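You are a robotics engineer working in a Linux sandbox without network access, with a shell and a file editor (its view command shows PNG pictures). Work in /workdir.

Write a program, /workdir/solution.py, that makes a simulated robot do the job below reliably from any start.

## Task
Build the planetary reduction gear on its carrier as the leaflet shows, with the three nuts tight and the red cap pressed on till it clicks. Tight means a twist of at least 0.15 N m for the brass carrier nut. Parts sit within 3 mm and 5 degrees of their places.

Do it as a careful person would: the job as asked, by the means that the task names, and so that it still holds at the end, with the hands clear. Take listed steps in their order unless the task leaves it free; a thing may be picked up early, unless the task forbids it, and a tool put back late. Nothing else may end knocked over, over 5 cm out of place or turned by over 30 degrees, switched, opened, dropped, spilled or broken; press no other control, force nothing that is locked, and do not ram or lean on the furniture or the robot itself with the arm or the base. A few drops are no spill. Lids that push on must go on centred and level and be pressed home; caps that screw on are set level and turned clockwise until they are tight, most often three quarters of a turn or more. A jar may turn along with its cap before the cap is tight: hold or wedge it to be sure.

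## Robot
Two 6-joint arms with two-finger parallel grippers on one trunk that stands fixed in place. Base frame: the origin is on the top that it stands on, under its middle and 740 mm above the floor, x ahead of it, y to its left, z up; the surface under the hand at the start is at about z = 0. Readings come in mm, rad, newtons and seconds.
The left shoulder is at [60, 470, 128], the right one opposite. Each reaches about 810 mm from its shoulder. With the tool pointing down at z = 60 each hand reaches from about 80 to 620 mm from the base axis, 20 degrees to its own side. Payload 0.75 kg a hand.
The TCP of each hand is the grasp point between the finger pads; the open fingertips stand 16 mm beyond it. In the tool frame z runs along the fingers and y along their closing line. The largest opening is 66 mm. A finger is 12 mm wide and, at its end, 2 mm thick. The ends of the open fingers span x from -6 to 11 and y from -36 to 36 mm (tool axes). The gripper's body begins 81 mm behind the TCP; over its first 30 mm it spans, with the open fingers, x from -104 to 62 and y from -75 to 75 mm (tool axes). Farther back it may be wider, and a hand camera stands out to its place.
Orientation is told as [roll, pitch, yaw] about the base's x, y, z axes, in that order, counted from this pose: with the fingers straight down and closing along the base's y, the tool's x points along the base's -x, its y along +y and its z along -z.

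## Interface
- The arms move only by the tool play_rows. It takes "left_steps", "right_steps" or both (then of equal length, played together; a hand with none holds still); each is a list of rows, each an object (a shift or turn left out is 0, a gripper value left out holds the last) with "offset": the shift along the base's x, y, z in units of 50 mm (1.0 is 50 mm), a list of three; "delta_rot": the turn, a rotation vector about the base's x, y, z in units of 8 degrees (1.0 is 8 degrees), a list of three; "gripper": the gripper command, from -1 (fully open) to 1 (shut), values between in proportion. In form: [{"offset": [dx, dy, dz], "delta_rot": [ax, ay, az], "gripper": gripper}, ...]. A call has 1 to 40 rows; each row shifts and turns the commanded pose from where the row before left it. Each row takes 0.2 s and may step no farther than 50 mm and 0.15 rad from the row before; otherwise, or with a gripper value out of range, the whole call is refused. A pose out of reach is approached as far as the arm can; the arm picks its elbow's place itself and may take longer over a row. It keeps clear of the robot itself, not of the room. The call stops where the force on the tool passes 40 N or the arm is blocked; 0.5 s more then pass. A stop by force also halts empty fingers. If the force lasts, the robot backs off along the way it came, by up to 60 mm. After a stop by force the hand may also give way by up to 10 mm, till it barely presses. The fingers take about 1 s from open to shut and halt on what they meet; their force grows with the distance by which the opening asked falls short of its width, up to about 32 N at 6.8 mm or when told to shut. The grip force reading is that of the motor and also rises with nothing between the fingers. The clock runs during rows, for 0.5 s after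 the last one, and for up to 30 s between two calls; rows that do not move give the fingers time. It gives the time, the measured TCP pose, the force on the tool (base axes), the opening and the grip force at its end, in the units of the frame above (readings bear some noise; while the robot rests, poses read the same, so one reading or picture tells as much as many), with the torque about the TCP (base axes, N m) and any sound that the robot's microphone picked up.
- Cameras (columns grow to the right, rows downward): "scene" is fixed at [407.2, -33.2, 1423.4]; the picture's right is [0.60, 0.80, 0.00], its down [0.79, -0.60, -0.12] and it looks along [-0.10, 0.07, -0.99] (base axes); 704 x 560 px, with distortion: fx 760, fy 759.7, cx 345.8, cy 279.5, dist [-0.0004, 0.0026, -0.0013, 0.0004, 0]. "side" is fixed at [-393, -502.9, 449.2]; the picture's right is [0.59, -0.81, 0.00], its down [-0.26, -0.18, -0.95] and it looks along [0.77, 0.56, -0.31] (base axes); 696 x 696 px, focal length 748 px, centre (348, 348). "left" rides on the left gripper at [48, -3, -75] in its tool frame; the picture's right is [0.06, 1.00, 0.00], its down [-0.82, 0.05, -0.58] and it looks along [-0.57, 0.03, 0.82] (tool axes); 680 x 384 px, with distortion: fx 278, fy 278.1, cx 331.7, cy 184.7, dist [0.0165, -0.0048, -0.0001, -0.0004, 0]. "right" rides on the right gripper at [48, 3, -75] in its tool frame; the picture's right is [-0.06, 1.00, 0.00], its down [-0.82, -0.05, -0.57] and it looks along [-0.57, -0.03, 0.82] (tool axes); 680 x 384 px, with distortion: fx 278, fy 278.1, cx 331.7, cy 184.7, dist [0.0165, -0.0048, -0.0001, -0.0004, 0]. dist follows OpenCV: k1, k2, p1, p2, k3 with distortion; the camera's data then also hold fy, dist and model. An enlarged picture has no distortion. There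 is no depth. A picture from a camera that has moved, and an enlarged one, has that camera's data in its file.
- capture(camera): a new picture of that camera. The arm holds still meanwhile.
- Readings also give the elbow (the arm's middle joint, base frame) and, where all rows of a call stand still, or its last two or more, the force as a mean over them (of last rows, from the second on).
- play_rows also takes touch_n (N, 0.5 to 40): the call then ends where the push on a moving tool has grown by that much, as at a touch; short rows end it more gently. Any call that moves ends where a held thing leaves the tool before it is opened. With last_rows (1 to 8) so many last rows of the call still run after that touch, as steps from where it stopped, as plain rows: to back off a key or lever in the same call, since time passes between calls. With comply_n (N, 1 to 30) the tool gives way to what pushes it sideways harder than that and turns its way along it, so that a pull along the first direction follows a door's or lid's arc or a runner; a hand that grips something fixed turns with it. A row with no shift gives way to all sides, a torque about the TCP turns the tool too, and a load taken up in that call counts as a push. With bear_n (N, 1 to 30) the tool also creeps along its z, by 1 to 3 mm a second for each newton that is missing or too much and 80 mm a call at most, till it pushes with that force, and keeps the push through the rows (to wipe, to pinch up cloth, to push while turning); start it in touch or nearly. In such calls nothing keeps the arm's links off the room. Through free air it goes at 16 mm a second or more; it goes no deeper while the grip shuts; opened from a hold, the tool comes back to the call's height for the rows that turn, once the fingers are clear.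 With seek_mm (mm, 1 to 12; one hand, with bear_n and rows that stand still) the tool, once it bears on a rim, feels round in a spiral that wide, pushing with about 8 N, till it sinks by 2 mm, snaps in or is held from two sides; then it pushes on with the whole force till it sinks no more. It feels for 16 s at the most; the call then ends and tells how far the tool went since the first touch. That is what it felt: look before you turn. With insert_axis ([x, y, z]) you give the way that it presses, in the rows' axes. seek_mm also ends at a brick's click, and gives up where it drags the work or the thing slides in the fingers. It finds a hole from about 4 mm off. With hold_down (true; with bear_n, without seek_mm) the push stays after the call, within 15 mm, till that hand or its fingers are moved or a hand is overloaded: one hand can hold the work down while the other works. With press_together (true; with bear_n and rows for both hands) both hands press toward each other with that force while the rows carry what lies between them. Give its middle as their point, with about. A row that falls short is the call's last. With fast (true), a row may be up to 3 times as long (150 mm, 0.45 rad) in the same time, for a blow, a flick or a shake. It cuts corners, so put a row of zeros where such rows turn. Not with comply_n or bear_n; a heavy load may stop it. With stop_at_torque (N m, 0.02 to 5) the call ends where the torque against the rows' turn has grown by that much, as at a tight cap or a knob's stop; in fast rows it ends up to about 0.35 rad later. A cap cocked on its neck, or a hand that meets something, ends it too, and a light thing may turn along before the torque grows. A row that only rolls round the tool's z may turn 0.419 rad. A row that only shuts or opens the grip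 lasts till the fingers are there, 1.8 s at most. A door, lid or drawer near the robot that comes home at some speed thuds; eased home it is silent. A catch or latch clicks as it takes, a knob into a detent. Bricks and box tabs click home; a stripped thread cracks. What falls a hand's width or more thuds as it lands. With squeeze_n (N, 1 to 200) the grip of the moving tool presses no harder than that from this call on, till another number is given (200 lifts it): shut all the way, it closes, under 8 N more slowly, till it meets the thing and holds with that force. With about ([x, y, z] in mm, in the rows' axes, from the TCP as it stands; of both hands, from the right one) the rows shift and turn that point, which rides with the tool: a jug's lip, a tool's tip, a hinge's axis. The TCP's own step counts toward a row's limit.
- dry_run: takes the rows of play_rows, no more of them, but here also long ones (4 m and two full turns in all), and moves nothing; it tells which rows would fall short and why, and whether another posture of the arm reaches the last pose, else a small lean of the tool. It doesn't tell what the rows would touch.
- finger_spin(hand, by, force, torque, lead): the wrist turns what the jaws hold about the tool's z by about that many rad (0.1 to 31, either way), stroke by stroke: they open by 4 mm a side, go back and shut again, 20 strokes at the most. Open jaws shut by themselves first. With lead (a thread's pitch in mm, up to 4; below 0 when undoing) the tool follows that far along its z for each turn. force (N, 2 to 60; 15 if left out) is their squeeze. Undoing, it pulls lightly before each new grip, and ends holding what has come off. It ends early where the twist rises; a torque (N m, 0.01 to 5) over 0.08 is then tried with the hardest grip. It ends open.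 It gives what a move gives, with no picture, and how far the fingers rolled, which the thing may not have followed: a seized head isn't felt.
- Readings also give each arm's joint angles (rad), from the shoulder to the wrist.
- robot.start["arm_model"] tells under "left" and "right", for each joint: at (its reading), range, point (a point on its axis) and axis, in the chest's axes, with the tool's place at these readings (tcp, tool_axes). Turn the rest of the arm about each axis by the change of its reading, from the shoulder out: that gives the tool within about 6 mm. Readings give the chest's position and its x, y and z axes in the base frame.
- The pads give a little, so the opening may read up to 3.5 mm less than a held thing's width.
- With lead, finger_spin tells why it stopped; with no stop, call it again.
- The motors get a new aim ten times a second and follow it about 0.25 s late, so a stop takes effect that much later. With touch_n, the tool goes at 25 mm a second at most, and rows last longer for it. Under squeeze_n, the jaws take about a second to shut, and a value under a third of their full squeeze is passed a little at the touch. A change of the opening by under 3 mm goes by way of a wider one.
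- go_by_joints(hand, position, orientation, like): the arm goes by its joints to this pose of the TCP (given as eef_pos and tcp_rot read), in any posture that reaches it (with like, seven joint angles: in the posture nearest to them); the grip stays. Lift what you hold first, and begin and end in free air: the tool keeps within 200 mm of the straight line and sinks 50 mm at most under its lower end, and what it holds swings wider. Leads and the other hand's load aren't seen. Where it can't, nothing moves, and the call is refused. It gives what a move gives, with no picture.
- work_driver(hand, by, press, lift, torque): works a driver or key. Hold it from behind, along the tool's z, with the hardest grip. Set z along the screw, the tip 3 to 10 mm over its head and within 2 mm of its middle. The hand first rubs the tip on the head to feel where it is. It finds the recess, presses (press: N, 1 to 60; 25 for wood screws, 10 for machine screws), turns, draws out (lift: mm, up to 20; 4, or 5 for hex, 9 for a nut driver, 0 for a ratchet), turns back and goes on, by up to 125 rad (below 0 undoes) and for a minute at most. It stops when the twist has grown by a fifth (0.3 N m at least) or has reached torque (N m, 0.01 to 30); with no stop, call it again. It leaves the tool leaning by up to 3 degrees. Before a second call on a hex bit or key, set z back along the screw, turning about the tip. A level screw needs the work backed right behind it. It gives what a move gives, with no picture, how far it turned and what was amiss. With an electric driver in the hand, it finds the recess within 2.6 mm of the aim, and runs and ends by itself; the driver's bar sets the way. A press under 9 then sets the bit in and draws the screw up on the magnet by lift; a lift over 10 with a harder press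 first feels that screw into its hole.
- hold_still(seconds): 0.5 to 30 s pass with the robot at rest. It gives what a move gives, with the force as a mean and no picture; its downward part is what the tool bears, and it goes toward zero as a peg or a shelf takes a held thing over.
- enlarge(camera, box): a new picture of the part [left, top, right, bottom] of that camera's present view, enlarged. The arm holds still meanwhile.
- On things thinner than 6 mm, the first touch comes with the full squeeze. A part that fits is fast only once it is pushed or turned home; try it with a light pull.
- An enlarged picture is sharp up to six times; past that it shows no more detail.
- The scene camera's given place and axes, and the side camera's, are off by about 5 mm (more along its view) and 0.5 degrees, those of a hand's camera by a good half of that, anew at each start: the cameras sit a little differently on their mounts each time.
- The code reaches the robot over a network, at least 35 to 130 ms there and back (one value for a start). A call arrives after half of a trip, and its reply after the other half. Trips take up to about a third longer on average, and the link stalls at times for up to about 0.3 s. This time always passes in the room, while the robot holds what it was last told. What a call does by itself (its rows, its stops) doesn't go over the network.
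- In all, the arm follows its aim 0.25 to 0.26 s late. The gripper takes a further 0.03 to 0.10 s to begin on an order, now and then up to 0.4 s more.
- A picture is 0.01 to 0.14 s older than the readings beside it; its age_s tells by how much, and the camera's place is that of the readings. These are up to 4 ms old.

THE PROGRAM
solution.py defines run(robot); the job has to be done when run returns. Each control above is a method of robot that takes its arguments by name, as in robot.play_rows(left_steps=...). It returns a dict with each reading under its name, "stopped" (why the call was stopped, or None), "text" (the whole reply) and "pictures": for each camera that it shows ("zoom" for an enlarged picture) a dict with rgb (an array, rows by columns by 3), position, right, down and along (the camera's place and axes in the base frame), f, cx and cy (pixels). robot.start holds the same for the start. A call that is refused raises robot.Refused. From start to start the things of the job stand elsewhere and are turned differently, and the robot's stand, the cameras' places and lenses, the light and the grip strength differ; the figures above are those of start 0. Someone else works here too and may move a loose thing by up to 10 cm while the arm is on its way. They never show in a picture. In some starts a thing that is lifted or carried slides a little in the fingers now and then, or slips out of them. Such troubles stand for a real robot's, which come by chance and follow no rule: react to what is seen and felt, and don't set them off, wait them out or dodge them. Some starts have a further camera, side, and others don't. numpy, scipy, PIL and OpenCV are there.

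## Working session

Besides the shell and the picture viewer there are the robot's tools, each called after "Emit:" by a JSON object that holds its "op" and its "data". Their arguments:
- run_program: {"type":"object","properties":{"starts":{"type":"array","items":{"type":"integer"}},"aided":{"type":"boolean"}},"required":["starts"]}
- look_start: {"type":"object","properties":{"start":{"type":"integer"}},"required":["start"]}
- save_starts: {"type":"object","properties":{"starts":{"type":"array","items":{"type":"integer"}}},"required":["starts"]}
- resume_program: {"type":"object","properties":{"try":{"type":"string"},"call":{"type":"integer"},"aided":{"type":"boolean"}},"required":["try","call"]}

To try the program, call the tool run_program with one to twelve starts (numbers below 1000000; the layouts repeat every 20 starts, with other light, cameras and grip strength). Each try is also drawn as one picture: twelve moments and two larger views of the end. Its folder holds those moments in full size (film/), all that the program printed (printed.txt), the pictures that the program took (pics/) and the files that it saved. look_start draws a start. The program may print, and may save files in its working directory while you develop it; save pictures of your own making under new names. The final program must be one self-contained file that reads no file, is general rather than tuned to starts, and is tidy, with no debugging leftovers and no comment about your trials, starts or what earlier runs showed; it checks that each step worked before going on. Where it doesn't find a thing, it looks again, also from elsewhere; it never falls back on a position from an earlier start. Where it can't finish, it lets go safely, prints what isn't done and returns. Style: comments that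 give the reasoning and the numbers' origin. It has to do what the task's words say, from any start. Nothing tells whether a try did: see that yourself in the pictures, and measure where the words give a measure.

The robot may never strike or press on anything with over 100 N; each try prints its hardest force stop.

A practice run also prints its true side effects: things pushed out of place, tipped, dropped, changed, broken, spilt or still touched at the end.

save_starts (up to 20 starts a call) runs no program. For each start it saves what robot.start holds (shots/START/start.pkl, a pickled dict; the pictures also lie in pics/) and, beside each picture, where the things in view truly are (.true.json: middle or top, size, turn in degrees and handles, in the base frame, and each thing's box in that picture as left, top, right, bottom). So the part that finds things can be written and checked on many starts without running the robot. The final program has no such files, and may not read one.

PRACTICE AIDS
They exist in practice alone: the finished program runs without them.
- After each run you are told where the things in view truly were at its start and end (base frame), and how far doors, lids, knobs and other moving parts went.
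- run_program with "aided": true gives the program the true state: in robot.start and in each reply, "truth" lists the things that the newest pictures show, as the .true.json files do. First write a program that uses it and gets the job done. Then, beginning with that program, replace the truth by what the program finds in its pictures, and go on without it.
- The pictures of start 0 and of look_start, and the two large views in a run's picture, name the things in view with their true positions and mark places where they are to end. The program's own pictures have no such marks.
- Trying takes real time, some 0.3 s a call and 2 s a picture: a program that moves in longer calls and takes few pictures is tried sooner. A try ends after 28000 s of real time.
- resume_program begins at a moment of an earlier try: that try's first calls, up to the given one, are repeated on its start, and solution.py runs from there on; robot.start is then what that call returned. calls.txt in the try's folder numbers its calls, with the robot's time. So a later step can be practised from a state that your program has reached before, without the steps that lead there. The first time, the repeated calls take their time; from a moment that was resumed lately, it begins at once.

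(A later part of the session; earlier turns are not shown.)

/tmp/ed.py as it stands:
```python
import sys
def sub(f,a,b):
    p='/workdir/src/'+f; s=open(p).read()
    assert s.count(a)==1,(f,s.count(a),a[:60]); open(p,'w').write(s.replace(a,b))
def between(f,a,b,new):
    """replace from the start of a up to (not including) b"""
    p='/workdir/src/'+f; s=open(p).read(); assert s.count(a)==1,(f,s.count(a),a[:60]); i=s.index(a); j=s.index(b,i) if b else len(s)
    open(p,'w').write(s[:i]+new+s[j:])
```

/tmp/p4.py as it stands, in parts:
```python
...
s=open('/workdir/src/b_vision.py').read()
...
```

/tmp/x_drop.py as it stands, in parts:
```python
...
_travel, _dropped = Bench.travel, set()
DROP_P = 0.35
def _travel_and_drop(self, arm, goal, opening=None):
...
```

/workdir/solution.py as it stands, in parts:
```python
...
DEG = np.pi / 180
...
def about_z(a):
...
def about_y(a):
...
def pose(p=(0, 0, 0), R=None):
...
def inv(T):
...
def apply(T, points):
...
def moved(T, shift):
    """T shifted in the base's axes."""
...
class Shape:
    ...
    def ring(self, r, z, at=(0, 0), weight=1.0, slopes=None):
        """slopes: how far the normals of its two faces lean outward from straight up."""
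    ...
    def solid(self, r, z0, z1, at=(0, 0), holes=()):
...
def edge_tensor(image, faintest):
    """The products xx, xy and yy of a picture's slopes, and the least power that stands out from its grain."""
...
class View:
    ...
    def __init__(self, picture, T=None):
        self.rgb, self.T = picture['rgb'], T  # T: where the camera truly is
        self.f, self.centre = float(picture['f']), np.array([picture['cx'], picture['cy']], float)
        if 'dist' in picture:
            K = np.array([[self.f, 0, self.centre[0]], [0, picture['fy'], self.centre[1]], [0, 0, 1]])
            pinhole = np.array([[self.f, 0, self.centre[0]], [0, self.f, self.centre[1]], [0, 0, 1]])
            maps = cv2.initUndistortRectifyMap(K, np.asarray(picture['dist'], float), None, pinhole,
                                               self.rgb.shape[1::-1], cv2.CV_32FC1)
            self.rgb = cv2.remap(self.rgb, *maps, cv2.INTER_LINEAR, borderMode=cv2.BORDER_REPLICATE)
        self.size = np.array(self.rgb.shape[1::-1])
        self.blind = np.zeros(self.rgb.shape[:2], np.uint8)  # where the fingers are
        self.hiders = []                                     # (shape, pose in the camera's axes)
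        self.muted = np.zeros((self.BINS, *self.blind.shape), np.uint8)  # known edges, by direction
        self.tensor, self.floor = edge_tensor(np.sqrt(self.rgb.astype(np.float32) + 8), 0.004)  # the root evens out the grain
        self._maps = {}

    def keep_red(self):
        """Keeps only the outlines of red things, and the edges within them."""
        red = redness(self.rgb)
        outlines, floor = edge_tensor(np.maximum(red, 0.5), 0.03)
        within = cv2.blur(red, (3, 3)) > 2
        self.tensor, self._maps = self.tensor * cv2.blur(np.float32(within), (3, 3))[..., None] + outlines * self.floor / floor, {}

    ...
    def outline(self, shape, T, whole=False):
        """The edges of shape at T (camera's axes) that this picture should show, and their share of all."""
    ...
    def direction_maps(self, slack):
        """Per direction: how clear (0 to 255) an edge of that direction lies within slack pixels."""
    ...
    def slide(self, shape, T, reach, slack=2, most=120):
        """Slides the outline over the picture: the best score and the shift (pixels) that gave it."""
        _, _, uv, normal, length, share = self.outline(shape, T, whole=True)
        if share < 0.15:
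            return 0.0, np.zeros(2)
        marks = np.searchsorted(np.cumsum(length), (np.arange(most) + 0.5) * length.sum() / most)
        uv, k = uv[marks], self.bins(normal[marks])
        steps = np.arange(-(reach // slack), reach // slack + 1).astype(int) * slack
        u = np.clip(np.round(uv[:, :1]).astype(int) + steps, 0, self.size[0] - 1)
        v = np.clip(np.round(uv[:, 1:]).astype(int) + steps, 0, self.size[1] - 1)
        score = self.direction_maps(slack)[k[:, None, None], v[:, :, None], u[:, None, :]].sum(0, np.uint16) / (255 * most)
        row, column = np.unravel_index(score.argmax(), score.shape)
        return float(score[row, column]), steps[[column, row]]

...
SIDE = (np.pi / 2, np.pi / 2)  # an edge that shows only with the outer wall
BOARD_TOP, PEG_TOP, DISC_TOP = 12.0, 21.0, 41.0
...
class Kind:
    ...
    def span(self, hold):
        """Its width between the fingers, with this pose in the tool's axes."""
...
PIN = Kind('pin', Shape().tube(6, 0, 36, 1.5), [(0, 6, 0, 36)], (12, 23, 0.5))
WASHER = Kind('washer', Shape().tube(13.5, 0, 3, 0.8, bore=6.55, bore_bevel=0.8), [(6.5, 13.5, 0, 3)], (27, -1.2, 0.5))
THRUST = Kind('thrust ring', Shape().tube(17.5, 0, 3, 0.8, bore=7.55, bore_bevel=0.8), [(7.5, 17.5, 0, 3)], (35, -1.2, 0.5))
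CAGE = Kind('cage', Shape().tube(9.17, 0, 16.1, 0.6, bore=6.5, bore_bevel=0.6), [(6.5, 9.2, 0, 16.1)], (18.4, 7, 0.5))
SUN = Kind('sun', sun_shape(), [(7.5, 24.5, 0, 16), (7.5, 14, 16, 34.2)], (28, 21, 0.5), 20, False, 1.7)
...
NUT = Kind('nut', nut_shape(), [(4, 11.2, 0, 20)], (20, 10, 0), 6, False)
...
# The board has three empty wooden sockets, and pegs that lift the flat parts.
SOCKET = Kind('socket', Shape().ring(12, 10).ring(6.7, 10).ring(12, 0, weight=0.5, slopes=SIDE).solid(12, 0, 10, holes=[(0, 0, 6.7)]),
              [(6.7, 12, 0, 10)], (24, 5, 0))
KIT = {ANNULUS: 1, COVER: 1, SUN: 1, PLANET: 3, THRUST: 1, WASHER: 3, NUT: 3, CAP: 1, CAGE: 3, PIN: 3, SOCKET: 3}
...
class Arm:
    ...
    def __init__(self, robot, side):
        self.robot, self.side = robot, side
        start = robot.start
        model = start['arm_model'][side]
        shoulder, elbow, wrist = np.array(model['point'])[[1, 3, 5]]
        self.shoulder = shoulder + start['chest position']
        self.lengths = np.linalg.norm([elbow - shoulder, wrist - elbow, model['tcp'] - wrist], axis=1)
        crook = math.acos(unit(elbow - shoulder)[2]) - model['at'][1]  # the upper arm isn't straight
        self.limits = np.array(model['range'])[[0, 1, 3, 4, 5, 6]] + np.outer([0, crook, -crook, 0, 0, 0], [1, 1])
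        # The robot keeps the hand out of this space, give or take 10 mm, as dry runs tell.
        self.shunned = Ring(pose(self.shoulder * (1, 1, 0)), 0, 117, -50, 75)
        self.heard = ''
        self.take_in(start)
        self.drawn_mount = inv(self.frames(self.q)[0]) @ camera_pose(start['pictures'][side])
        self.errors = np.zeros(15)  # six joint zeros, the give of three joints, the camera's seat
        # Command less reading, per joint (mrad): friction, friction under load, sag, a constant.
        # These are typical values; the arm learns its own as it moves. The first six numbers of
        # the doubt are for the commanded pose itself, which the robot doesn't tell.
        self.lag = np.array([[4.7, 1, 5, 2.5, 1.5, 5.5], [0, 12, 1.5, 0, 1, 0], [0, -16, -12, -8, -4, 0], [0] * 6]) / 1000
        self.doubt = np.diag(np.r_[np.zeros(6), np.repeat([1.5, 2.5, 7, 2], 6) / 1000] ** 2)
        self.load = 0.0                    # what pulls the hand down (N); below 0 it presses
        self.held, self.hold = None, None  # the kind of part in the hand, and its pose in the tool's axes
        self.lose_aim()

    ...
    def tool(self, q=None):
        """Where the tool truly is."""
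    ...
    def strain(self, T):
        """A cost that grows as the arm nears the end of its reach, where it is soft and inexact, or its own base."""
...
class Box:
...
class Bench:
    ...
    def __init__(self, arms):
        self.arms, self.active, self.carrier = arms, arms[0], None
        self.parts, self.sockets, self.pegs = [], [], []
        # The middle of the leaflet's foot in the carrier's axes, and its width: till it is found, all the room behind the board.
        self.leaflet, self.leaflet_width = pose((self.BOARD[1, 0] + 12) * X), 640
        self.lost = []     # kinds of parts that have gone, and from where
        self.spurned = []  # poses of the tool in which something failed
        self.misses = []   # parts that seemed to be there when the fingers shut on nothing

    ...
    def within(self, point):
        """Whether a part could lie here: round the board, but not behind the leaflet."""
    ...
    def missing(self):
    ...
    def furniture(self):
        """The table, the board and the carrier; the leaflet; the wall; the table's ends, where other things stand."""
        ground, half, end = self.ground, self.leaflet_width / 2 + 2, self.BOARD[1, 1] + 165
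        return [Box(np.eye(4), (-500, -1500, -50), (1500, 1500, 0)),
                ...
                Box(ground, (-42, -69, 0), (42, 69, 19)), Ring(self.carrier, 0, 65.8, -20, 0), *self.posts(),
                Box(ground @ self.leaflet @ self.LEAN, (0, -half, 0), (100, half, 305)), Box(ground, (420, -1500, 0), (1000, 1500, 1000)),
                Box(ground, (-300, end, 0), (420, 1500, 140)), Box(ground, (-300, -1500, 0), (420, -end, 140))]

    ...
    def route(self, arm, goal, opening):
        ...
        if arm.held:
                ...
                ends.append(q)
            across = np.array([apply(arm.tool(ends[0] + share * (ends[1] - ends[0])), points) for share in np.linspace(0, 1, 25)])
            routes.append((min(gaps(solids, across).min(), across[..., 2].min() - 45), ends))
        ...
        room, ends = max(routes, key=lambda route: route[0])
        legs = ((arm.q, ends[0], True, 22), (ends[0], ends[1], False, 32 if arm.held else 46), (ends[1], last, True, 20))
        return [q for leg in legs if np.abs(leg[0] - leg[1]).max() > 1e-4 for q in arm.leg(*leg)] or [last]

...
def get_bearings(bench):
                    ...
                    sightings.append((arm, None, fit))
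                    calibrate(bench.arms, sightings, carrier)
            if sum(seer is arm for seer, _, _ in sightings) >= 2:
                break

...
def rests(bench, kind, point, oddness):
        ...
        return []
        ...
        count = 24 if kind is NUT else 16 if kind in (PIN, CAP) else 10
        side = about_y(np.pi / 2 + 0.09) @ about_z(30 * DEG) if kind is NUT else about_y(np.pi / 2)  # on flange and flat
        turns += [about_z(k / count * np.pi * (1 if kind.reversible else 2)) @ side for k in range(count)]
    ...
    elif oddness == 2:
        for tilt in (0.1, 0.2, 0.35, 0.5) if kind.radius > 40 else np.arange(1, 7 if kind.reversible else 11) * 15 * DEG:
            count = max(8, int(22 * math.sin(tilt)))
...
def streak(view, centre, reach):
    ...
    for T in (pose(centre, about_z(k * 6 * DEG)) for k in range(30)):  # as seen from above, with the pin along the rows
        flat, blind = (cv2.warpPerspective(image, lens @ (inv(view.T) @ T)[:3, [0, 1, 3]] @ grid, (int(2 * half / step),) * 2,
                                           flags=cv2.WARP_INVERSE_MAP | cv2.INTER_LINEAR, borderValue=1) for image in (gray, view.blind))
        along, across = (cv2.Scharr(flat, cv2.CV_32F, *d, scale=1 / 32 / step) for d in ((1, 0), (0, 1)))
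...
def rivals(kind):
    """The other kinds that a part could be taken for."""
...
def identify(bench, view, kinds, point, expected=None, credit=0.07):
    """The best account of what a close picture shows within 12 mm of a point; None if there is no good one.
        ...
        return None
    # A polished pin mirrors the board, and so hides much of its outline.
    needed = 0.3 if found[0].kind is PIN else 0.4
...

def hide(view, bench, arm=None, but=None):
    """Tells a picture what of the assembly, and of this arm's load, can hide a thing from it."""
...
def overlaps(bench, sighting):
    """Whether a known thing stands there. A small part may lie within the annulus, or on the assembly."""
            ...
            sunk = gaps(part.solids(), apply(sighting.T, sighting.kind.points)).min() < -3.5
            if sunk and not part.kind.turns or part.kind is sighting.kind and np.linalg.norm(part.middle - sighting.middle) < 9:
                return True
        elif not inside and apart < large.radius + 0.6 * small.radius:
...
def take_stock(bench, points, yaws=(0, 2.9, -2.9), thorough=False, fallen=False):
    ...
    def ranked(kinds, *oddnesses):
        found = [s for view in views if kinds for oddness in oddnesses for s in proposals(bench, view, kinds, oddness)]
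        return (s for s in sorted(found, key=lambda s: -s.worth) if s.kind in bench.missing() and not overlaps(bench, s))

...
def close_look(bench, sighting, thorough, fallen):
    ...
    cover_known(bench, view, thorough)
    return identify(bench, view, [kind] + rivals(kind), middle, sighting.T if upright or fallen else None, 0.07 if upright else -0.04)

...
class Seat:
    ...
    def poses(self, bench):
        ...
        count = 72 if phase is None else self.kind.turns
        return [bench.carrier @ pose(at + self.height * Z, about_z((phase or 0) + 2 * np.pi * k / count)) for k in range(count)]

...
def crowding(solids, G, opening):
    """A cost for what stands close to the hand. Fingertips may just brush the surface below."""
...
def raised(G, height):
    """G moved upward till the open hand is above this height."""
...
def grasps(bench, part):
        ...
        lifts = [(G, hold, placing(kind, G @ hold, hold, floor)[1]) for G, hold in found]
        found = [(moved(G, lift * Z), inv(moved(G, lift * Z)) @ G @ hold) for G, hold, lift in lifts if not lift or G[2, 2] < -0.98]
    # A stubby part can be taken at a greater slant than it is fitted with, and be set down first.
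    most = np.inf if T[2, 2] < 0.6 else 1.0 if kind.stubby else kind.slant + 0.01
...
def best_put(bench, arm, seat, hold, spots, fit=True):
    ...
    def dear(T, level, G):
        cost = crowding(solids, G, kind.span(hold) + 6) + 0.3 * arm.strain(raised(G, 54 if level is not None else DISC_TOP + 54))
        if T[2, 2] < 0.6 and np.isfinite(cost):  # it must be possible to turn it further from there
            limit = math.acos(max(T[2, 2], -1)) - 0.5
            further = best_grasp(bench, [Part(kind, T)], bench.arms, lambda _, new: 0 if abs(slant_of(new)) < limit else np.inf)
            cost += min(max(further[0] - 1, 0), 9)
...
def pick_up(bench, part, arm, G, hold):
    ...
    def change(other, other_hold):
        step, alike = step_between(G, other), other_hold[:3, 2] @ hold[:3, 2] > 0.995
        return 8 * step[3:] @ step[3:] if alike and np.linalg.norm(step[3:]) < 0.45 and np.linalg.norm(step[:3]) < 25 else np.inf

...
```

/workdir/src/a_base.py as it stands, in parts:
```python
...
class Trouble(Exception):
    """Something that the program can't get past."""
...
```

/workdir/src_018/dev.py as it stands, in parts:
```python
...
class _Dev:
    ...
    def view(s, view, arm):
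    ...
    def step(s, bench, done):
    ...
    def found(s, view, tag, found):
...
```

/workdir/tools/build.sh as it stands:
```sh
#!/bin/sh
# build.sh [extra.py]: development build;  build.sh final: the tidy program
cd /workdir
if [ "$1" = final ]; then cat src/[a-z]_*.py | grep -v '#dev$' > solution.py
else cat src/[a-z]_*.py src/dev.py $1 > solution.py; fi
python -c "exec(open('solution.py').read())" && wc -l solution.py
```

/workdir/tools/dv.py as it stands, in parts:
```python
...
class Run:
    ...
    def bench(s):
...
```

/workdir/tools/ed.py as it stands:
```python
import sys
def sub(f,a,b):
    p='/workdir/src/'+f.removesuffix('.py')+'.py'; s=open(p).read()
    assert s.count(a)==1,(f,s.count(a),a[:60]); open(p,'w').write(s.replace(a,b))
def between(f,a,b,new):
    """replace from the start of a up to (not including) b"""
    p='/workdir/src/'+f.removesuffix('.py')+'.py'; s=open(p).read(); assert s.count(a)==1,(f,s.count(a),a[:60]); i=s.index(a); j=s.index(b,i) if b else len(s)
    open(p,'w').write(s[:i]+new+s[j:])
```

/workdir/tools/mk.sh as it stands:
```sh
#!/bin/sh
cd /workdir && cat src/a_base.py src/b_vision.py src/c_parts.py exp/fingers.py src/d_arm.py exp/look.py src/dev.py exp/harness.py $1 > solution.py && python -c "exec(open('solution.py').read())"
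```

```bash
cd /workdir; cat > /tmp/e7.py <<'EOF'
exec(open('/workdir/tools/ed.py').read())
sub('b_vision',"        self.tensor, self.floor = edge_tensor(np.sqrt(self.rgb.astype(np.float32) + 8), 0.004)  # the root evens out the grain",
"        evened = np.sqrt(self.rgb.astype(np.float32) + 8)                # the root evens out the grain\n        self.tensor, self.floor = edge_tensor(evened, 0.004)")
sub('b_vision',"""        within = cv2.blur(red, (3, 3)) > 2
        self.tensor, self._maps = self.tensor * cv2.blur(np.float32(within), (3, 3))[..., None] + outlines * self.floor / floor, {}""",
"""        within = cv2.blur(np.float32(cv2.blur(red, (3, 3)) > 2), (3, 3))
        self.tensor, self._maps = self.tensor * within[..., None] + outlines * self.floor / floor, {}""")
sub('b_vision',"        score = self.direction_maps(slack)[k[:, None, None], v[:, :, None], u[:, None, :]].sum(0, np.uint16) / (255 * most)",
"        hits = self.direction_maps(slack)[k[:, None, None], v[:, :, None], u[:, None, :]]\n        score = hits.sum(0, np.uint16) / (255 * most)")
sub('c_parts',"bore=7.55, bore_bevel=0.8), [(7.5, 17.5, 0, 3)],","bore=7.55, bore_bevel=0.8),\n              [(7.5, 17.5, 0, 3)],")
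sub('c_parts',""".ring(12, 0, weight=0.5, slopes=SIDE).solid(12, 0, 10, holes=[(0, 0, 6.7)]),
              [(6.7""",""".ring(12, 0, weight=0.5, slopes=SIDE)
              .solid(12, 0, 10, holes=[(0, 0, 6.7)]), [(6.7""")
sub('d_arm',"        self.lag = np.array([[4.7, 1, 5, 2.5, 1.5, 5.5], [0, 12, 1.5, 0, 1, 0], [0, -16, -12, -8, -4, 0], [0] * 6]) / 1000",
"        self.lag = np.array([[4.7, 1, 5, 2.5, 1.5, 5.5], [0, 12, 1.5, 0, 1, 0],\n                             [0, -16, -12, -8, -4, 0], [0, 0, 0, 0, 0, 0]]) / 1000")
sub('e_bench',"        # The middle of the leaflet's foot in the carrier's axes, and its width: till it is found, all the room behind the board.",
"        # The middle of the leaflet's foot in the carrier's axes, and its width. Till it is found,\n        # it is taken to fill all the room behind the board.")
sub('e_bench',"(100, half, 305)), Box(ground, (420,","(100, half, 305)),\n                Box(ground, (420,")
sub('e_bench',"            across = np.array([apply(arm.tool(ends[0] + share * (ends[1] - ends[0])), points) for share in np.linspace(0, 1, 25)])",
"            across = np.array([apply(arm.tool(q), points) for q in np.linspace(*ends, 25)])")
sub('e_bench',"        legs = ((arm.q, ends[0], True, 22), (ends[0], ends[1], False, 32 if arm.held else 46), (ends[1], last, True, 20))",
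"        legs = ((arm.q, ends[0], True, 22), (*ends, False, 32 if arm.held else 46), (ends[1], last, True, 20))")
sub('g_find',"        side = about_y(np.pi / 2 + 0.09) @ about_z(30 * DEG) if kind is NUT else about_y(np.pi / 2)  # on flange and flat",
"        # A nut lies on its flange and one of its flats.\n        side = about_y(np.pi / 2 + 0.09) @ about_z(30 * DEG) if kind is NUT else about_y(np.pi / 2)")
sub('g_find',"        for tilt in (0.1, 0.2, 0.35, 0.5) if kind.radius > 40 else np.arange(1, 7 if kind.reversible else 11) * 15 * DEG:",
"        tilts = np.arange(1, 7 if kind.reversible else 11) * 15 * DEG if kind.radius < 40 else (0.1, 0.2, 0.35, 0.5)\n        for tilt in tilts:")
sub('g_find',"""        flat, blind = (cv2.warpPerspective(image, lens @ (inv(view.T) @ T)[:3, [0, 1, 3]] @ grid, (int(2 * half / step),) * 2,
                                           flags=cv2.WARP_INVERSE_MAP | cv2.INTER_LINEAR, borderValue=1) for image in (gray, view.blind))""",
"""        warp, flags = lens @ (inv(view.T) @ T)[:3, [0, 1, 3]] @ grid, cv2.WARP_INVERSE_MAP | cv2.INTER_LINEAR
        flat, blind = (cv2.warpPerspective(image, warp, (int(2 * half / step),) * 2, flags=flags, borderValue=1)
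                       for image in (gray, view.blind))""")
between('g_find',"    # A polished pin mirrors the board, and so hides","def hide(","""    # A polished pin mirrors the board, and so hides much of its outline. Of a long outline, less will do.
    best = found[0]
    as_expected = expected is not None and best.kind is kinds[0] and np.linalg.norm(best.middle - point) < 4
    needed = (0.3 if best.kind is PIN else 0.4) - credit * as_expected
    return best if best.quality > needed or best.worth > 2.2 else None


""")
sub('g_find',"""            if sunk and not part.kind.turns or part.kind is sighting.kind and np.linalg.norm(part.middle - sighting.middle) < 9:
""","""            same = part.kind is sighting.kind and np.linalg.norm(part.middle - sighting.middle) < 9
            if same or sunk and not part.kind.turns:
""")
sub('g_find',"        return (s for s in sorted(found, key=lambda s: -s.worth) if s.kind in bench.missing() and not overlaps(bench, s))",
"        found.sort(key=lambda s: -s.worth)\n        return (s for s in found if s.kind in bench.missing() and not overlaps(bench, s))")
sub('g_find',"    return identify(bench, view, [kind] + rivals(kind), middle, sighting.T if upright or fallen else None, 0.07 if upright else -0.04)",
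"    expected = sighting.T if upright or fallen else None\n    return identify(bench, view, [kind] + rivals(kind), middle, expected, 0.07 if upright else -0.04)")
sub('h_plan',"        return [bench.carrier @ pose(at + self.height * Z, about_z((phase or 0) + 2 * np.pi * k / count)) for k in range(count)]",
"        turns = [about_z((phase or 0) + 2 * np.pi * k / count) for k in range(count)]\n        return [bench.carrier @ pose(at + self.height * Z, R) for R in turns]")
sub('h_plan',"inv(moved(G, lift * Z)) @ G @ hold) for G, hold, lift in lifts if","inv(moved(G, lift * Z)) @ G @ hold)\n                 for G, hold, lift in lifts if")
sub('h_plan',"        cost = crowding(solids, G, kind.span(hold) + 6) + 0.3 * arm.strain(raised(G, 54 if level is not None else DISC_TOP + 54))",
"        above = raised(G, 54 if level is not None else DISC_TOP + 54)\n        cost = crowding(solids, G, kind.span(hold) + 6) + 0.3 * arm.strain(above)")
sub('h_plan',"bench.arms, lambda _, new: 0 if","bench.arms,\n                                 lambda _, new: 0 if")
sub('i_work',"        return 8 * step[3:] @ step[3:] if alike and np.linalg.norm(step[3:]) < 0.45 and np.linalg.norm(step[:3]) < 25 else np.inf",
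"        near = np.linalg.norm(step[3:]) < 0.45 and np.linalg.norm(step[:3]) < 25\n        return 8 * step[3:] @ step[3:] if alike and near else np.inf")
EOF
python /tmp/e7.py; sed -i 's/^DROP_P = 0.35/DROP_P = 0.25/' /tmp/x_drop.py; tools/build.sh final; awk 'length>120' solution.py | wc -l; tools/build.sh /tmp/x_drop.py; rm -rf src_026; cp -r src src_026; df -h /workdir | tail -1; du -sh runs
```

```text
2399 solution.py
0
2523 solution.py
/dev/vda        252G  5.4G   76G   7% /
3.8G	runs
```

```bash
cd /workdir; cat >> /tmp/x_drop.py <<'EOF'
_search = search
def search(bench, kind, near=None):
    _search(bench, kind, near)
    if near is not None and kind in bench.missing() and not any(p.kind is kind and not p.seat for p in bench.parts):
        raise Trouble('dev: not found ' + kind.name)
EOF
tools/build.sh /tmp/x_drop.py
```

```text
2528 solution.py
```

Emit:
{"op": "run_program", "data": {"starts": [121,122,123,124,126,127,129,131]}}

```text
start 121: the program ran to its end; ended at 1656 s after 880 calls; force stops 0; side effects: none; picture: runs/027_start121/film.png
truly, at the start (base frame, mm): planet pin middle [235.0, 258.0, 30.0], turned 61.0 degrees; brass planet washer middle [345.0, -55.0, 23.0], turned -90.0 degrees; needle roller cage middle [463.0, 189.0, 20.0], turned 92.0 degrees; planet gear middle [281.0, 183.0, 20.0], turned 91.0 degrees; planet pin middle [479.0, -314.0, 6.0], turned 179.0 degrees; brass planet washer middle [345.0, -113.0, 23.0], turned -90.0 degrees; needle roller cage middle [185.0, 264.0, 8.0], turned -35.0 degrees; planet gear middle [260.0, 308.0, 20.0], turned -179.0 degrees; planet pin middle [287.0, -214.0, 30.0], turned -80.0 degrees; brass planet washer middle [345.0, -171.0, 23.0], turned -90.0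 degrees; needle roller cage middle [345.0, 218.0, 20.0], turned -146.0 degrees; planet gear middle [199.0, 160.0, 8.0], turned -141.0 degrees; copper thrust ring middle [470.0, 35.0, 23.0], turned -90.0 degrees; sun gear middle [470.0, 125.0, 29.0], turned -90.0 degrees; annulus gear middle [395.0, 393.0, 22.0], turned -121.0 degrees; carrier cover middle [453.0, -85.0, 30.0], turned -90.0 degrees
truly, at the end (base frame, mm): planet pin middle [290.0, 45.0, 50.0], turned -90.0 degrees; brass planet washer middle [351.0, 80.0, 44.0], turned 122.0 degrees; needle roller cage middle [351.0, 80.0, 53.0], turned 32.0 degrees; planet gear middle [351.0, 80.0, 53.0], turned -32.0 degrees; planet pin middle [290.0, 115.0, 50.0], turned 165.0 degrees; brass planet washer middle [290.0, 115.0, 44.0], turned -98.0 degrees; needle roller cage middle [291.0, 45.0, 53.0], turned -169.0 degrees; planet gear middle [290.0, 115.0, 53.0], turned 10.0 degrees; planet pin middle [351.0, 80.0, 50.0], turned 160.0 degrees; brass planet washer middle [290.0, 44.0, 44.0], turned 127.0 degrees; needle roller cage middle [291.0, 115.0, 53.0], turned 157.0 degrees; planet gear middle [291.0, 45.0, 53.0], turned -120.0 degrees; copper thrust ring middle [310.0, 81.0, 44.0], turned -142.0 degrees; sun gear middle [310.0, 80.0, 62.0], turned 1.0 degrees; annulus gear middle [311.0, 80.0, 52.0], turned -68.0 degrees; carrier cover middle [309.0, 81.0, 71.0], turned 150.0 degrees
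Setback: forced drop of the pin
Setback: forced drop of the pin
Setback: the left arm fell short
Setback: the washer has stuck on its way down
Setback: forced drop of the planet
Setback: forced drop of the planet
Setback: forced drop of the planet
Setback: forced drop of the nut
The gear is built: the three nuts are tight and the cap has clicked.
calls 880 clock 1656.4 wall 3661

start 122: the program ran to its end; ended at 2114 s after 978 calls; force stops 0; side effects: none; picture: runs/027_start122/film.png
truly, at the start (base frame, mm): planet pin middle [249.0, -231.0, 30.0], turned 72.0 degrees; brass planet washer middle [345.0, -5.0, 23.0], turned -90.0 degrees; needle roller cage middle [262.0, 334.0, 20.0], turned 21.0 degrees; planet gear middle [184.0, -31.0, 8.0], turned -79.0 degrees; planet pin middle [199.0, -166.0, 18.0], turned 106.0 degrees; brass planet washer middle [345.0, -63.0, 23.0], turned -90.0 degrees; needle roller cage middle [424.0, 158.0, 20.0], turned 62.0 degrees; planet gear middle [202.0, 461.0, 8.0], turned 94.0 degrees; planet pin middle [206.0, -90.0, 6.0], turned 70.0 degrees; brass planet washer middle [345.0, -121.0, 23.0], turned -90.0 degrees; needle roller cage middle [478.0, 141.0, 20.0], turned 110.0 degrees; planet gear middle [277.0, 509.0, 16.0], turned -150.0 degrees; copper thrust ring middle [470.0, 85.0, 23.0], turned -90.0 degrees; sun gear middle [213.0, 277.0, 25.0], turned -113.0 degrees; annulus gear middle [447.0, 330.0, 22.0], turned -90.0 degrees; carrier cover middle [453.0, -35.0, 30.0], turned -90.0 degrees
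truly, at the end (base frame, mm): planet pin middle [350.0, 130.0, 50.0], turned -121.0 degrees; brass planet washer middle [350.0, 130.0, 44.0], turned -171.0 degrees; needle roller cage middle [290.0, 165.0, 53.0], turned -43.0 degrees; planet gear middle [289.0, 96.0, 53.0], turned -3.0 degrees; planet pin middle [290.0, 165.0, 50.0], turned 173.0 degrees; brass planet washer middle [290.0, 165.0, 44.0], turned -81.0 degrees; needle roller cage middle [350.0, 130.0, 53.0], turned -100.0 degrees; planet gear middle [290.0, 165.0, 53.0], turned -140.0 degrees; planet pin middle [290.0, 95.0, 50.0], turned 8.0 degrees; brass planet washer middle [290.0, 96.0, 44.0], turned 33.0 degrees; needle roller cage middle [289.0, 96.0, 53.0], turned -118.0 degrees; planet gear middle [350.0, 129.0, 53.0], turned -27.0 degrees; copper thrust ring middle [310.0, 130.0, 44.0], turned -34.0 degrees; sun gear middle [310.0, 130.0, 62.0], turned 136.0 degrees; annulus gear middle [310.0, 130.0, 52.0], turned -110.0 degrees; carrier cover middle [310.0, 130.0, 71.0], turned 150.0 degrees
Setback: forced drop of the pin
Setback: forced drop of the pin
Setback: the pin is not in its place
Setback: the pin is no longer where it was
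Setback: the pin lies otherwise than it seemed
Setback: forced drop of the washer
Setback: the fingers did not close on the cage
Setback: the cage is no longer where it was
Setback: forced drop of the cage
Setback: stopped in row 1 (left hand): the held thing left the tool; the commanded pose is now the measured one
Setback: stopped in row 13 (left hand): the held thing left the tool; the commanded pose is now the measured one
Setback: stopped in row 9 (left hand): the held thing left the tool; the commanded pose is now the measured one
Setback: forced drop of the nut
Setback: forced drop of the nut
The gear is built: the three nuts are tight and the cap has clicked.
calls 978 clock 2114.1 wall 4609

start 123: the program ran to its end; ended at 1921 s after 904 calls; force stops 0; side effects: none; picture: runs/027_start123/film.png
truly, at the start (base frame, mm): planet pin middle [459.0, -216.0, 30.0], turned 15.0 degrees; brass planet washer middle [345.0, -5.0, 23.0], turned -90.0 degrees; needle roller cage middle [280.0, 413.0, 20.0], turned 119.0 degrees; planet gear middle [250.0, 508.0, 17.0], turned -10.0 degrees; planet pin middle [325.0, -191.0, 30.0], turned -110.0 degrees; brass planet washer middle [345.0, -63.0, 23.0], turned -90.0 degrees; needle roller cage middle [368.0, 227.0, 20.0], turned 119.0 degrees; planet gear middle [220.0, 377.0, 18.0], turned 15.0 degrees; planet pin middle [564.0, -109.0, 18.0], turned 143.0 degrees; brass planet washer middle [345.0, -121.0, 23.0], turned -90.0 degrees; needle roller cage middle [403.0, 59.0, 20.0], turned -176.0 degrees; planet gear middle [213.0, 289.0, 15.0], turned -95.0 degrees; copper thrust ring middle [470.0, 85.0, 23.0], turned -90.0 degrees; sun gear middle [455.0, 171.0, 29.0], turned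 29.0 degrees; annulus gear middle [447.0, 330.0, 22.0], turned -90.0 degrees; carrier cover middle [453.0, -35.0, 30.0], turned -90.0 degrees
truly, at the end (base frame, mm): planet pin middle [351.0, 129.0, 50.0], turned 61.0 degrees; brass planet washer middle [290.0, 95.0, 44.0], turned -18.0 degrees; needle roller cage middle [290.0, 164.0, 53.0], turned 73.0 degrees; planet gear middle [351.0, 129.0, 53.0], turned 74.0 degrees; planet pin middle [290.0, 164.0, 50.0], turned 141.0 degrees; brass planet washer middle [351.0, 129.0, 44.0], turned 173.0 degrees; needle roller cage middle [351.0, 130.0, 53.0], turned -91.0 degrees; planet gear middle [290.0, 96.0, 53.0], turned 94.0 degrees; planet pin middle [290.0, 94.0, 50.0], turned -43.0 degrees; brass planet washer middle [290.0, 164.0, 44.0], turned -76.0 degrees; needle roller cage middle [290.0, 95.0, 53.0], turned -54.0 degrees; planet gear middle [290.0, 164.0, 53.0], turned 51.0 degrees; copper thrust ring middle [310.0, 130.0, 44.0], turned -45.0 degrees; sun gear middle [310.0, 130.0, 62.0], turned -158.0 degrees; annulus gear middle [310.0, 130.0, 52.0], turned 12.0 degrees; carrier cover middle [311.0, 129.0, 71.0], turned 150.0 degrees
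Setback: forced drop of the pin
Setback: forced drop of the pin
Setback: the washer is not in its place
Setback: forced drop of the cage
Setback: forced drop of the nut
Setback: forced drop of the nut
Setback: the left arm fell short
The gear is built: the three nuts are tight and the cap has clicked.
calls 904 clock 1920.8 wall 4076

start 124: the program ran to its end; ended at 2066 s after 1037 calls; force stops 0; side effects: none; picture: runs/027_start124/film.png
truly, at the start (base frame, mm): planet pin middle [362.0, -235.0, 30.0], turned -45.0 degrees; brass planet washer middle [295.0, -55.0, 23.0], turned -90.0 degrees; needle roller cage middle [288.0, 310.0, 20.0], turned 88.0 degrees; planet gear middle [158.0, 215.0, 14.0], turned -123.0 degrees; planet pin middle [355.0, -270.0, 30.0], turned 84.0 degrees; brass planet washer middle [295.0, -113.0, 23.0], turned -90.0 degrees; needle roller cage middle [328.0, 388.0, 20.0], turned 63.0 degrees; planet gear middle [163.0, 310.0, 15.0], turned 110.0 degrees; planet pin middle [512.0, -171.0, 18.0], turned 167.0 degrees; brass planet washer middle [295.0, -171.0, 23.0], turned -90.0 degrees; needle roller cage middle [403.0, 345.0, 20.0], turned 33.0 degrees; planet gear middle [239.0, 198.0, 20.0], turned -20.0 degrees; copper thrust ring middle [420.0, 35.0, 23.0], turned -90.0 degrees; sun gear middle [420.0, 125.0, 29.0], turned -90.0 degrees; annulus gear middle [401.0, 236.0, 22.0], turned 96.0 degrees; carrier cover middle [403.0, -85.0, 30.0], turned -90.0 degrees
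truly, at the end (base frame, mm): planet pin middle [301.0, 80.0, 50.0], turned 42.0 degrees; brass planet washer middle [301.0, 80.0, 44.0], turned 134.0 degrees; needle roller cage middle [240.0, 114.0, 53.0], turned 174.0 degrees; planet gear middle [397.0, 222.0, 20.0], turned -85.0 degrees; planet pin middle [240.0, 45.0, 50.0], turned -48.0 degrees; brass planet washer middle [240.0, 115.0, 44.0], turned -77.0 degrees; needle roller cage middle [241.0, 44.0, 53.0], turned -59.0 degrees; planet gear middle [162.0, 310.0, 15.0], turned 110.0 degrees; planet pin middle [240.0, 115.0, 50.0], turned 130.0 degrees; brass planet washer middle [240.0, 45.0, 44.0], turned 37.0 degrees; needle roller cage middle [302.0, 80.0, 53.0], turned 14.0 degrees; planet gear middle [303.0, 80.0, 53.0], turned 60.0 degrees; copper thrust ring middle [260.0, 79.0, 44.0], turned -158.0 degrees; sun gear middle [260.0, 80.0, 62.0], turned 180.0 degrees; annulus gear middle [401.0, 236.0, 22.0], turned 96.0 degrees; carrier cover middle [403.0, -85.0, 30.0], turned -90.0 degrees
Setback: forced drop of the pin
Setback: forced drop of the pin
Setback: forced drop of the washer
Setback: forced drop of the sun
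Setback: the planet is not in its place
Setback: the planet does not go into its place
Setback: the planet does not go into its place
Setback: the planet does not go into its place
Setback: the planet does not go into its place
Setback: the planet does not go into its place
Setback: the planet does not go into its place
Setback: the planet does not go into its place
Setback: the planet cannot be turned upright
Setback: the planet cannot be turned upright
Stopped: the planet cannot be turned upright. Not done: planet, planet, planet, annulus, cover, nut, nut, nut, cap
calls 1037 clock 2065.8 wall 6144

start 126: the program ran to its end; ended at 1695 s after 911 calls; force stops 0; side effects: none; picture: runs/027_start126/film.png
truly, at the start (base frame, mm): planet pin middle [204.0, -230.0, 6.0], turned 88.0 degrees; brass planet washer middle [345.0, -55.0, 23.0], turned -90.0 degrees; needle roller cage middle [510.0, 155.0, 20.0], turned -117.0 degrees; planet gear middle [230.0, 450.0, 17.0], turned 12.0 degrees; planet pin middle [182.0, -102.0, 18.0], turned -156.0 degrees; brass planet washer middle [345.0, -113.0, 23.0], turned -90.0 degrees; needle roller cage middle [364.0, 412.0, 20.0], turned -2.0 degrees; planet gear middle [327.0, 332.0, 20.0], turned 136.0 degrees; planet pin middle [195.0, 114.0, 18.0], turned -37.0 degrees; brass planet washer middle [345.0, -171.0, 23.0], turned -90.0 degrees; needle roller cage middle [205.0, 289.0, 8.0], turned -147.0 degrees; planet gear middle [456.0, 386.0, 20.0], turned -66.0 degrees; copper thrust ring middle [470.0, 35.0, 23.0], turned -90.0 degrees; sun gear middle [255.0, 221.0, 29.0], turned 154.0 degrees; annulus gear middle [447.0, 280.0, 22.0], turned -90.0 degrees; carrier cover middle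 [453.0, -85.0, 30.0], turned -90.0 degrees
truly, at the end (base frame, mm): planet pin middle [290.0, 45.0, 50.0], turned 51.0 degrees; brass planet washer middle [351.0, 79.0, 44.0], turned 133.0 degrees; needle roller cage middle [290.0, 44.0, 53.0], turned -85.0 degrees; planet gear middle [291.0, 44.0, 53.0], turned -97.0 degrees; planet pin middle [290.0, 115.0, 50.0], turned -146.0 degrees; brass planet washer middle [289.0, 115.0, 44.0], turned -123.0 degrees; needle roller cage middle [351.0, 79.0, 53.0], turned 164.0 degrees; planet gear middle [290.0, 113.0, 53.0], turned -6.0 degrees; planet pin middle [351.0, 80.0, 50.0], turned -6.0 degrees; brass planet washer middle [290.0, 44.0, 44.0], turned -129.0 degrees; needle roller cage middle [290.0, 114.0, 53.0], turned -47.0 degrees; planet gear middle [350.0, 79.0, 53.0], turned 15.0 degrees; copper thrust ring middle [310.0, 79.0, 44.0], turned 68.0 degrees; sun gear middle [311.0, 80.0, 62.0], turned -129.0 degrees; annulus gear middle [310.0, 80.0, 52.0], turned 161.0 degrees; carrier cover middle [311.0, 80.0, 71.0], turned -90.0 degrees
Setback: forced drop of the pin
Setback: forced drop of the thrust ring
Setback: the washer has stuck on its way down
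Setback: forced drop of the cage
Setback: forced drop of the nut
The gear is built: the three nuts are tight and the cap has clicked.
calls 911 clock 1695.4 wall 3845

start 127: the program ran to its end; ended at 1832 s after 873 calls; force stops 0; side effects: none; picture: runs/027_start127/film.png
truly, at the start (base frame, mm): planet pin middle [202.0, -316.0, 18.0], turned 27.0 degrees; brass planet washer middle [295.0, -55.0, 23.0], turned -90.0 degrees; needle roller cage middle [212.0, 428.0, 20.0], turned 155.0 degrees; planet gear middle [264.0, 258.0, 20.0], turned 94.0 degrees; planet pin middle [155.0, 73.0, 18.0], turned -88.0 degrees; brass planet washer middle [295.0, -113.0, 23.0], turned -90.0 degrees; needle roller cage middle [358.0, 142.0, 20.0], turned 6.0 degrees; planet gear middle [190.0, 276.0, 20.0], turned 25.0 degrees; planet pin middle [199.0, -133.0, 30.0], turned 37.0 degrees; brass planet washer middle [295.0, -171.0, 23.0], turned -90.0 degrees; needle roller cage middle [334.0, 422.0, 20.0], turned 67.0 degrees; planet gear middle [168.0, 197.0, 17.0], turned -26.0 degrees; copper thrust ring middle [420.0, 35.0, 23.0], turned -90.0 degrees; sun gear middle [435.0, 170.0, 29.0], turned -177.0 degrees; annulus gear middle [397.0, 280.0, 22.0], turned -90.0 degrees; carrier cover middle [403.0, -85.0, 30.0], turned -90.0 degrees
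truly, at the end (base frame, mm): planet pin middle [240.0, 45.0, 50.0], turned 173.0 degrees; brass planet washer middle [301.0, 80.0, 44.0], turned -157.0 degrees; needle roller cage middle [240.0, 45.0, 53.0], turned 60.0 degrees; planet gear middle [300.0, 78.0, 53.0], turned 157.0 degrees; planet pin middle [301.0, 80.0, 50.0], turned -65.0 degrees; brass planet washer middle [240.0, 115.0, 44.0], turned -92.0 degrees; needle roller cage middle [300.0, 79.0, 53.0], turned 160.0 degrees; planet gear middle [241.0, 114.0, 53.0], turned -90.0 degrees; planet pin middle [240.0, 115.0, 50.0], turned 98.0 degrees; brass planet washer middle [240.0, 45.0, 44.0], turned -142.0 degrees; needle roller cage middle [241.0, 115.0, 53.0], turned 81.0 degrees; planet gear middle [239.0, 45.0, 53.0], turned -110.0 degrees; copper thrust ring middle [260.0, 80.0, 44.0], turned -160.0 degrees; sun gear middle [260.0, 79.0, 62.0], turned -66.0 degrees; annulus gear middle [260.0, 79.0, 52.0], turned 10.0 degrees; carrier cover middle [260.0, 81.0, 71.0], turned 29.0 degrees
Setback: forced drop of the washer
Setback: forced drop of the cage
Setback: the nut is not in its place
Setback: forced drop of the nut
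Setback: the nut lies otherwise than it seemed
Setback: forced drop of the nut
Setback: forced drop of the cap
The gear is built: the three nuts are tight and the cap has clicked.
calls 873 clock 1832.0 wall 4211

start 129: the program ran to its end; ended at 3402 s after 1261 calls; force stops 0; side effects: none; picture: runs/027_start129/film.png
truly, at the start (base frame, mm): planet pin middle [450.0, -258.0, 6.0], turned 177.0 degrees; brass planet washer middle [345.0, -5.0, 23.0], turned -90.0 degrees; needle roller cage middle [418.0, 194.0, 20.0], turned -171.0 degrees; planet gear middle [212.0, 387.0, 15.0], turned 1.0 degrees; planet pin middle [235.0, -225.0, 30.0], turned 90.0 degrees; brass planet washer middle [345.0, -63.0, 23.0], turned -90.0 degrees; needle roller cage middle [258.0, 390.0, 20.0], turned -75.0 degrees; planet gear middle [203.0, 323.0, 8.0], turned -40.0 degrees; planet pin middle [197.0, 93.0, 6.0], turned -83.0 degrees; brass planet washer middle [345.0, -121.0, 23.0], turned -90.0 degrees; needle roller cage middle [305.0, 490.0, 20.0], turned -6.0 degrees; planet gear middle [236.0, 479.0, 20.0], turned -17.0 degrees; copper thrust ring middle [470.0, 85.0, 23.0], turned -90.0 degrees; sun gear middle [470.0, 175.0, 29.0], turned -90.0 degrees; annulus gear middle [440.0, 289.0, 22.0], turned -1.0 degrees; carrier cover middle [453.0, -35.0, 30.0], turned -90.0 degrees
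truly, at the end (base frame, mm): planet pin middle [290.0, 94.0, 50.0], turned 17.0 degrees; brass planet washer middle [350.0, 130.0, 44.0], turned -165.0 degrees; needle roller cage middle [351.0, 130.0, 53.0], turned -149.0 degrees; planet gear middle [290.0, 94.0, 53.0], turned -82.0 degrees; planet pin middle [351.0, 130.0, 50.0], turned 134.0 degrees; brass planet washer middle [290.0, 165.0, 44.0], turned -83.0 degrees; needle roller cage middle [289.0, 165.0, 53.0], turned -149.0 degrees; planet gear middle [290.0, 164.0, 53.0], turned 75.0 degrees; planet pin middle [290.0, 165.0, 50.0], turned 111.0 degrees; brass planet washer middle [290.0, 94.0, 44.0], turned 37.0 degrees; needle roller cage middle [290.0, 94.0, 53.0], turned -76.0 degrees; planet gear middle [351.0, 130.0, 53.0], turned -60.0 degrees; copper thrust ring middle [310.0, 130.0, 44.0], turned -174.0 degrees; sun gear middle [310.0, 129.0, 62.0], turned 93.0 degrees; annulus gear middle [311.0, 129.0, 52.0], turned -49.0 degrees; carrier cover middle [309.0, 130.0, 71.0], turned 150.0 degrees
Setback: forced drop of the pin
Setback: forced drop of the pin
Setback: the pin lies otherwise than it seemed
Setback: forced drop of the pin
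Setback: the hand did not get to its place
Setback: forced drop of the washer
Setback: forced drop of the washer
Setback: forced drop of the nut
Stopped: no nut is to be found. Not done: nut, cap
calls 1261 clock 3402.3 wall 9555

start 131: the program ran to its end; ended at 1987 s after 977 calls; force stops 1, the hardest at 40 N; side effects: none; picture: runs/027_start131/film.png
truly, at the start (base frame, mm): planet pin middle [453.0, -221.0, 30.0], turned -118.0 degrees; brass planet washer middle [345.0, -5.0, 23.0], turned -90.0 degrees; needle roller cage middle [263.0, 353.0, 20.0], turned -139.0 degrees; planet gear middle [199.0, 237.0, 8.0], turned 22.0 degrees; planet pin middle [190.0, 66.0, 6.0], turned 89.0 degrees; brass planet washer middle [345.0, -63.0, 23.0], turned -90.0 degrees; needle roller cage middle [211.0, 316.0, 9.0], turned 90.0 degrees; planet gear middle [342.0, 474.0, 20.0], turned -107.0 degrees; planet pin middle [268.0, -225.0, 30.0], turned 105.0 degrees; brass planet washer middle [345.0, -121.0, 23.0], turned -90.0 degrees; needle roller cage middle [435.0, 457.0, 20.0], turned -131.0 degrees; planet gear middle [261.0, 498.0, 20.0], turned 97.0 degrees; copper thrust ring middle [470.0, 85.0, 23.0], turned -90.0 degrees; sun gear middle [279.0, 255.0, 29.0], turned 125.0 degrees; annulus gear middle [447.0, 330.0, 22.0], turned -90.0 degrees; carrier cover middle [453.0, -35.0, 30.0], turned -90.0 degrees
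truly, at the end (base frame, mm): planet pin middle [290.0, 165.0, 50.0], turned -22.0 degrees; brass planet washer middle [349.0, 130.0, 44.0], turned -173.0 degrees; needle roller cage middle [290.0, 165.0, 53.0], turned -62.0 degrees; planet gear middle [290.0, 164.0, 53.0], turned -63.0 degrees; planet pin middle [290.0, 95.0, 50.0], turned -83.0 degrees; brass planet washer middle [290.0, 165.0, 44.0], turned -84.0 degrees; needle roller cage middle [289.0, 95.0, 53.0], turned -109.0 degrees; planet gear middle [350.0, 129.0, 53.0], turned -38.0 degrees; planet pin middle [350.0, 130.0, 50.0], turned 13.0 degrees; brass planet washer middle [289.0, 95.0, 44.0], turned 31.0 degrees; needle roller cage middle [350.0, 130.0, 53.0], turned -72.0 degrees; planet gear middle [290.0, 95.0, 53.0], turned -107.0 degrees; copper thrust ring middle [310.0, 129.0, 44.0], turned -35.0 degrees; sun gear middle [310.0, 129.0, 62.0], turned 40.0 degrees; annulus gear middle [310.0, 130.0, 52.0], turned 12.0 degrees; carrier cover middle [310.0, 129.0, 71.0], turned -90.0 degrees
Setback: forced drop of the pin
Setback: the pin is no longer where it was
Setback: forced drop of the thrust ring
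Setback: the cage is no longer where it was
Setback: stopped in row 1 (left hand): the force on the tool passed its limit at 40 N (the readings are from after the stop); the commanded pose is now the measured one
Setback: forced drop of the cage
Setback: stopped in row 40 (left hand): the held thing left the tool; the commanded pose is now the measured one
Setback: the nut lies otherwise than it seemed
Setback: forced drop of the cap
The gear is built: the three nuts are tight and the cap has clicked.
calls 977 clock 1986.9 wall 4455
```

```bash
cd /workdir; n=$(grep -n "==== step 11" runs/027_start124/out.txt | cut -d: -f1); tail -n +$((n-22)) runs/027_start124/out.txt | cut -c1-170 | head -64
```

```text
364 enter v364 sun [383.3 107.8  29.4] t0 q0.63 s0.69 w8.7
364 plan sun 5.21 [383.28 107.83  29.41] left
366 identify v366 sun [383.3 107.9  29.5] t0 q0.71 s0.77 w10.8
366 grasp left sun 0.06 42 tilt 0.15 slant -0.0 [-0.82  0.72  1.23 -0.03  1.2   2.28]
369   settle [ 0.6  -0.34 -0.63]
370   shut 27.3 [ 0.71 -0.25 -1.13]
372 insert left sun tilt 0.07 [-1.07  0.49  1.3  -0.03  1.36 -1.68] [ 0.22  0.07 -0.89]
373   hold v373 sun 0.68 0.51 0.58 [ 1.19  0.45  0.35  0.86 -1.22 -0.92]
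374   carrier v374 0.75 0.41 [ 0.18  0.05 -0.09 -0.   -0.07 -0.01]
375   settle [-0.99 -0.56  1.23]
376   settle [0.85 0.93 0.42]
377   settle [ 1.11 -0.48  0.34]
378   settle [-0.76  0.53 -0.56] gave up
379   stage 41.5 0 [-0.39 -0.01  0.83]
380   stage 30.82 0 [-0.1   0.25  1.57]
381   stage 20.15 0 [-0.04 -0.22 -0.09]
382   stage 9.47 0 [-0.08 -0.28  1.16]
383   stage -1.2 0 [ 0.49 -0.05  2.02]
384   hold v384 sun 0.61 0.45 0.53 [  0.46   0.21   0.07   0.55  -0.97 -17.42]
384   home True [ -0.     0.52   0.89   0.58  -0.87 -17.43]
388   carrier v388 0.74 0.64 [ 0.23  0.62 -0.04  0.06 -0.11  0.  ]
388 confirm v388 sun 0.7 0.93 1 [-0.25  0.36  0.42 -0.01 -0.17  1.46]
388 ==== step 11 planet clock 679.1 wall 1727 cpu 165
388 plan planet 5.71 [238.73 196.16  20.72] left
390 identify v390 planet [239.3 196.3  20.1] t0 q0.83 s0.87 w10.1
390 grasp left planet 0.2 53.6 tilt 9.07 slant 9.0 [-1.    0.4   1.81  0.03  1.09  0.21]
393   settle [-0.47  0.41 -0.22]
394   shut 38.6 [-0.67  0.62 -0.53]
397 FORCED DROP planet 23 23 [38.82  0.3  45.68] 0.0
401   carrier v401 0.8 0.51 [ 0.27  0.48 -0.32 -0.03 -0.    0.03]
401   gear sun 0.72 0.59 [-0.3  -0.15  0.35 -0.12  0.38 -0.05]
401 confirm v401 planet 0.16 0.59 8 [-0.37  0.49  1.08 -1.31 -0.03  5.13]
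403   carrier v403 0.65 0.58 [ 0.24  0.1  -0.1  -0.02 -0.03  0.04]
403   gear sun 0.62 0.93 [-0.05 -0.23  0.45 -0.34  0.31 -0.11]
403 confirm v403 planet 0.14 0.95 8 [ 0.01  0.13  0.29 -0.11 -0.55  7.06]
403 SETBACK the planet is not in its place
409 doubtful v409 planet [301.9  66.1  62.6] t53 q0.46 s0.55 w1.4
411 identify v411 planet [303.7  65.7  60. ] t42 q0.34 s0.41 w1.4
448   dry ok
450 doubtful v428 planet [ 320.6 -314.9   18.9] t56 q0.22 s0.44 w-2.3
453 identify v453 nut [ 314.8 -322.    12.9] t104 q0.18 s0.48 w-0.8 | cage [ 331.1 -313.5   11.9] t75 q0.16 s0.43 w-1.1
453 doubtful v450 planet [ 86.  569.3  20.1] t90 q0.21 s0.53 w-1.5
454   dry ok
457 identify v457 nut [ 92.4 564.6   9.7] t75 q0.23 s0.56 w-0.3 | nut [ 79.2 565.9  13.9] t75 q0.21 s0.52 w-0.5
457 doubtful v433 planet [199.8 349.7  33.4] t66 q0.25 s0.61 w-1.7
458   dry ok
460 identify v460 planet [197.2 346.5  32.2] t67 q0.09 s0.11 w-3.2
460 doubtful v428 planet [ 342.4 -356.1   21.8] t66 q0.22 s0.48 w-1.7
463 identify v463 planet [ 342.2 -352.2   23.3] t69 q0.24 s0.42 w-0.1 | nut [ 347.5 -368.6   14.5] t110 q0.21 s0.51 w-0.5
463 doubtful v447 planet [174.7 437.4  33.2] t60 q0.23 s0.59 w-1.9
464   dry ok
467 identify v467 nut [180.7 442.4  25.9] t106 q0.23 s0.58 w-0.2 | planet [183.  449.8  34.1] t74 q0.20 s0.49 w-1.1
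467 doubtful v426 planet [ 340.4 -330.2   22.7] t77 q0.21 s0.41 w-2.2
470 identify v470 cage [ 340.3 -324.9    9.3] t93 q0.24 s0.45 w-0.1 | nut [ 336.9 -329.2   10.4] t94 q0.21 s0.40 w-0.5
470 doubtful v428 planet [ 360.5 -356.2   21.8] t66 q0.22 s0.55 w-2.4
472 identify v472 nut [ 347.7 -363.8   13.6] t105 q0.19 s0.49 w-0.7 | nut [ 349.  -355.1   10.4] t89 q0.19 s0.38 w-0.7
495   dry ok
500   dry ok
520   dry ok
523   dry ok
526   dry ok
543   dry ok
546   dry ok
548 doubtful v525 planet [ 58.5 377.5  21. ] t80 q0.24 s0.59 w-0.7
```

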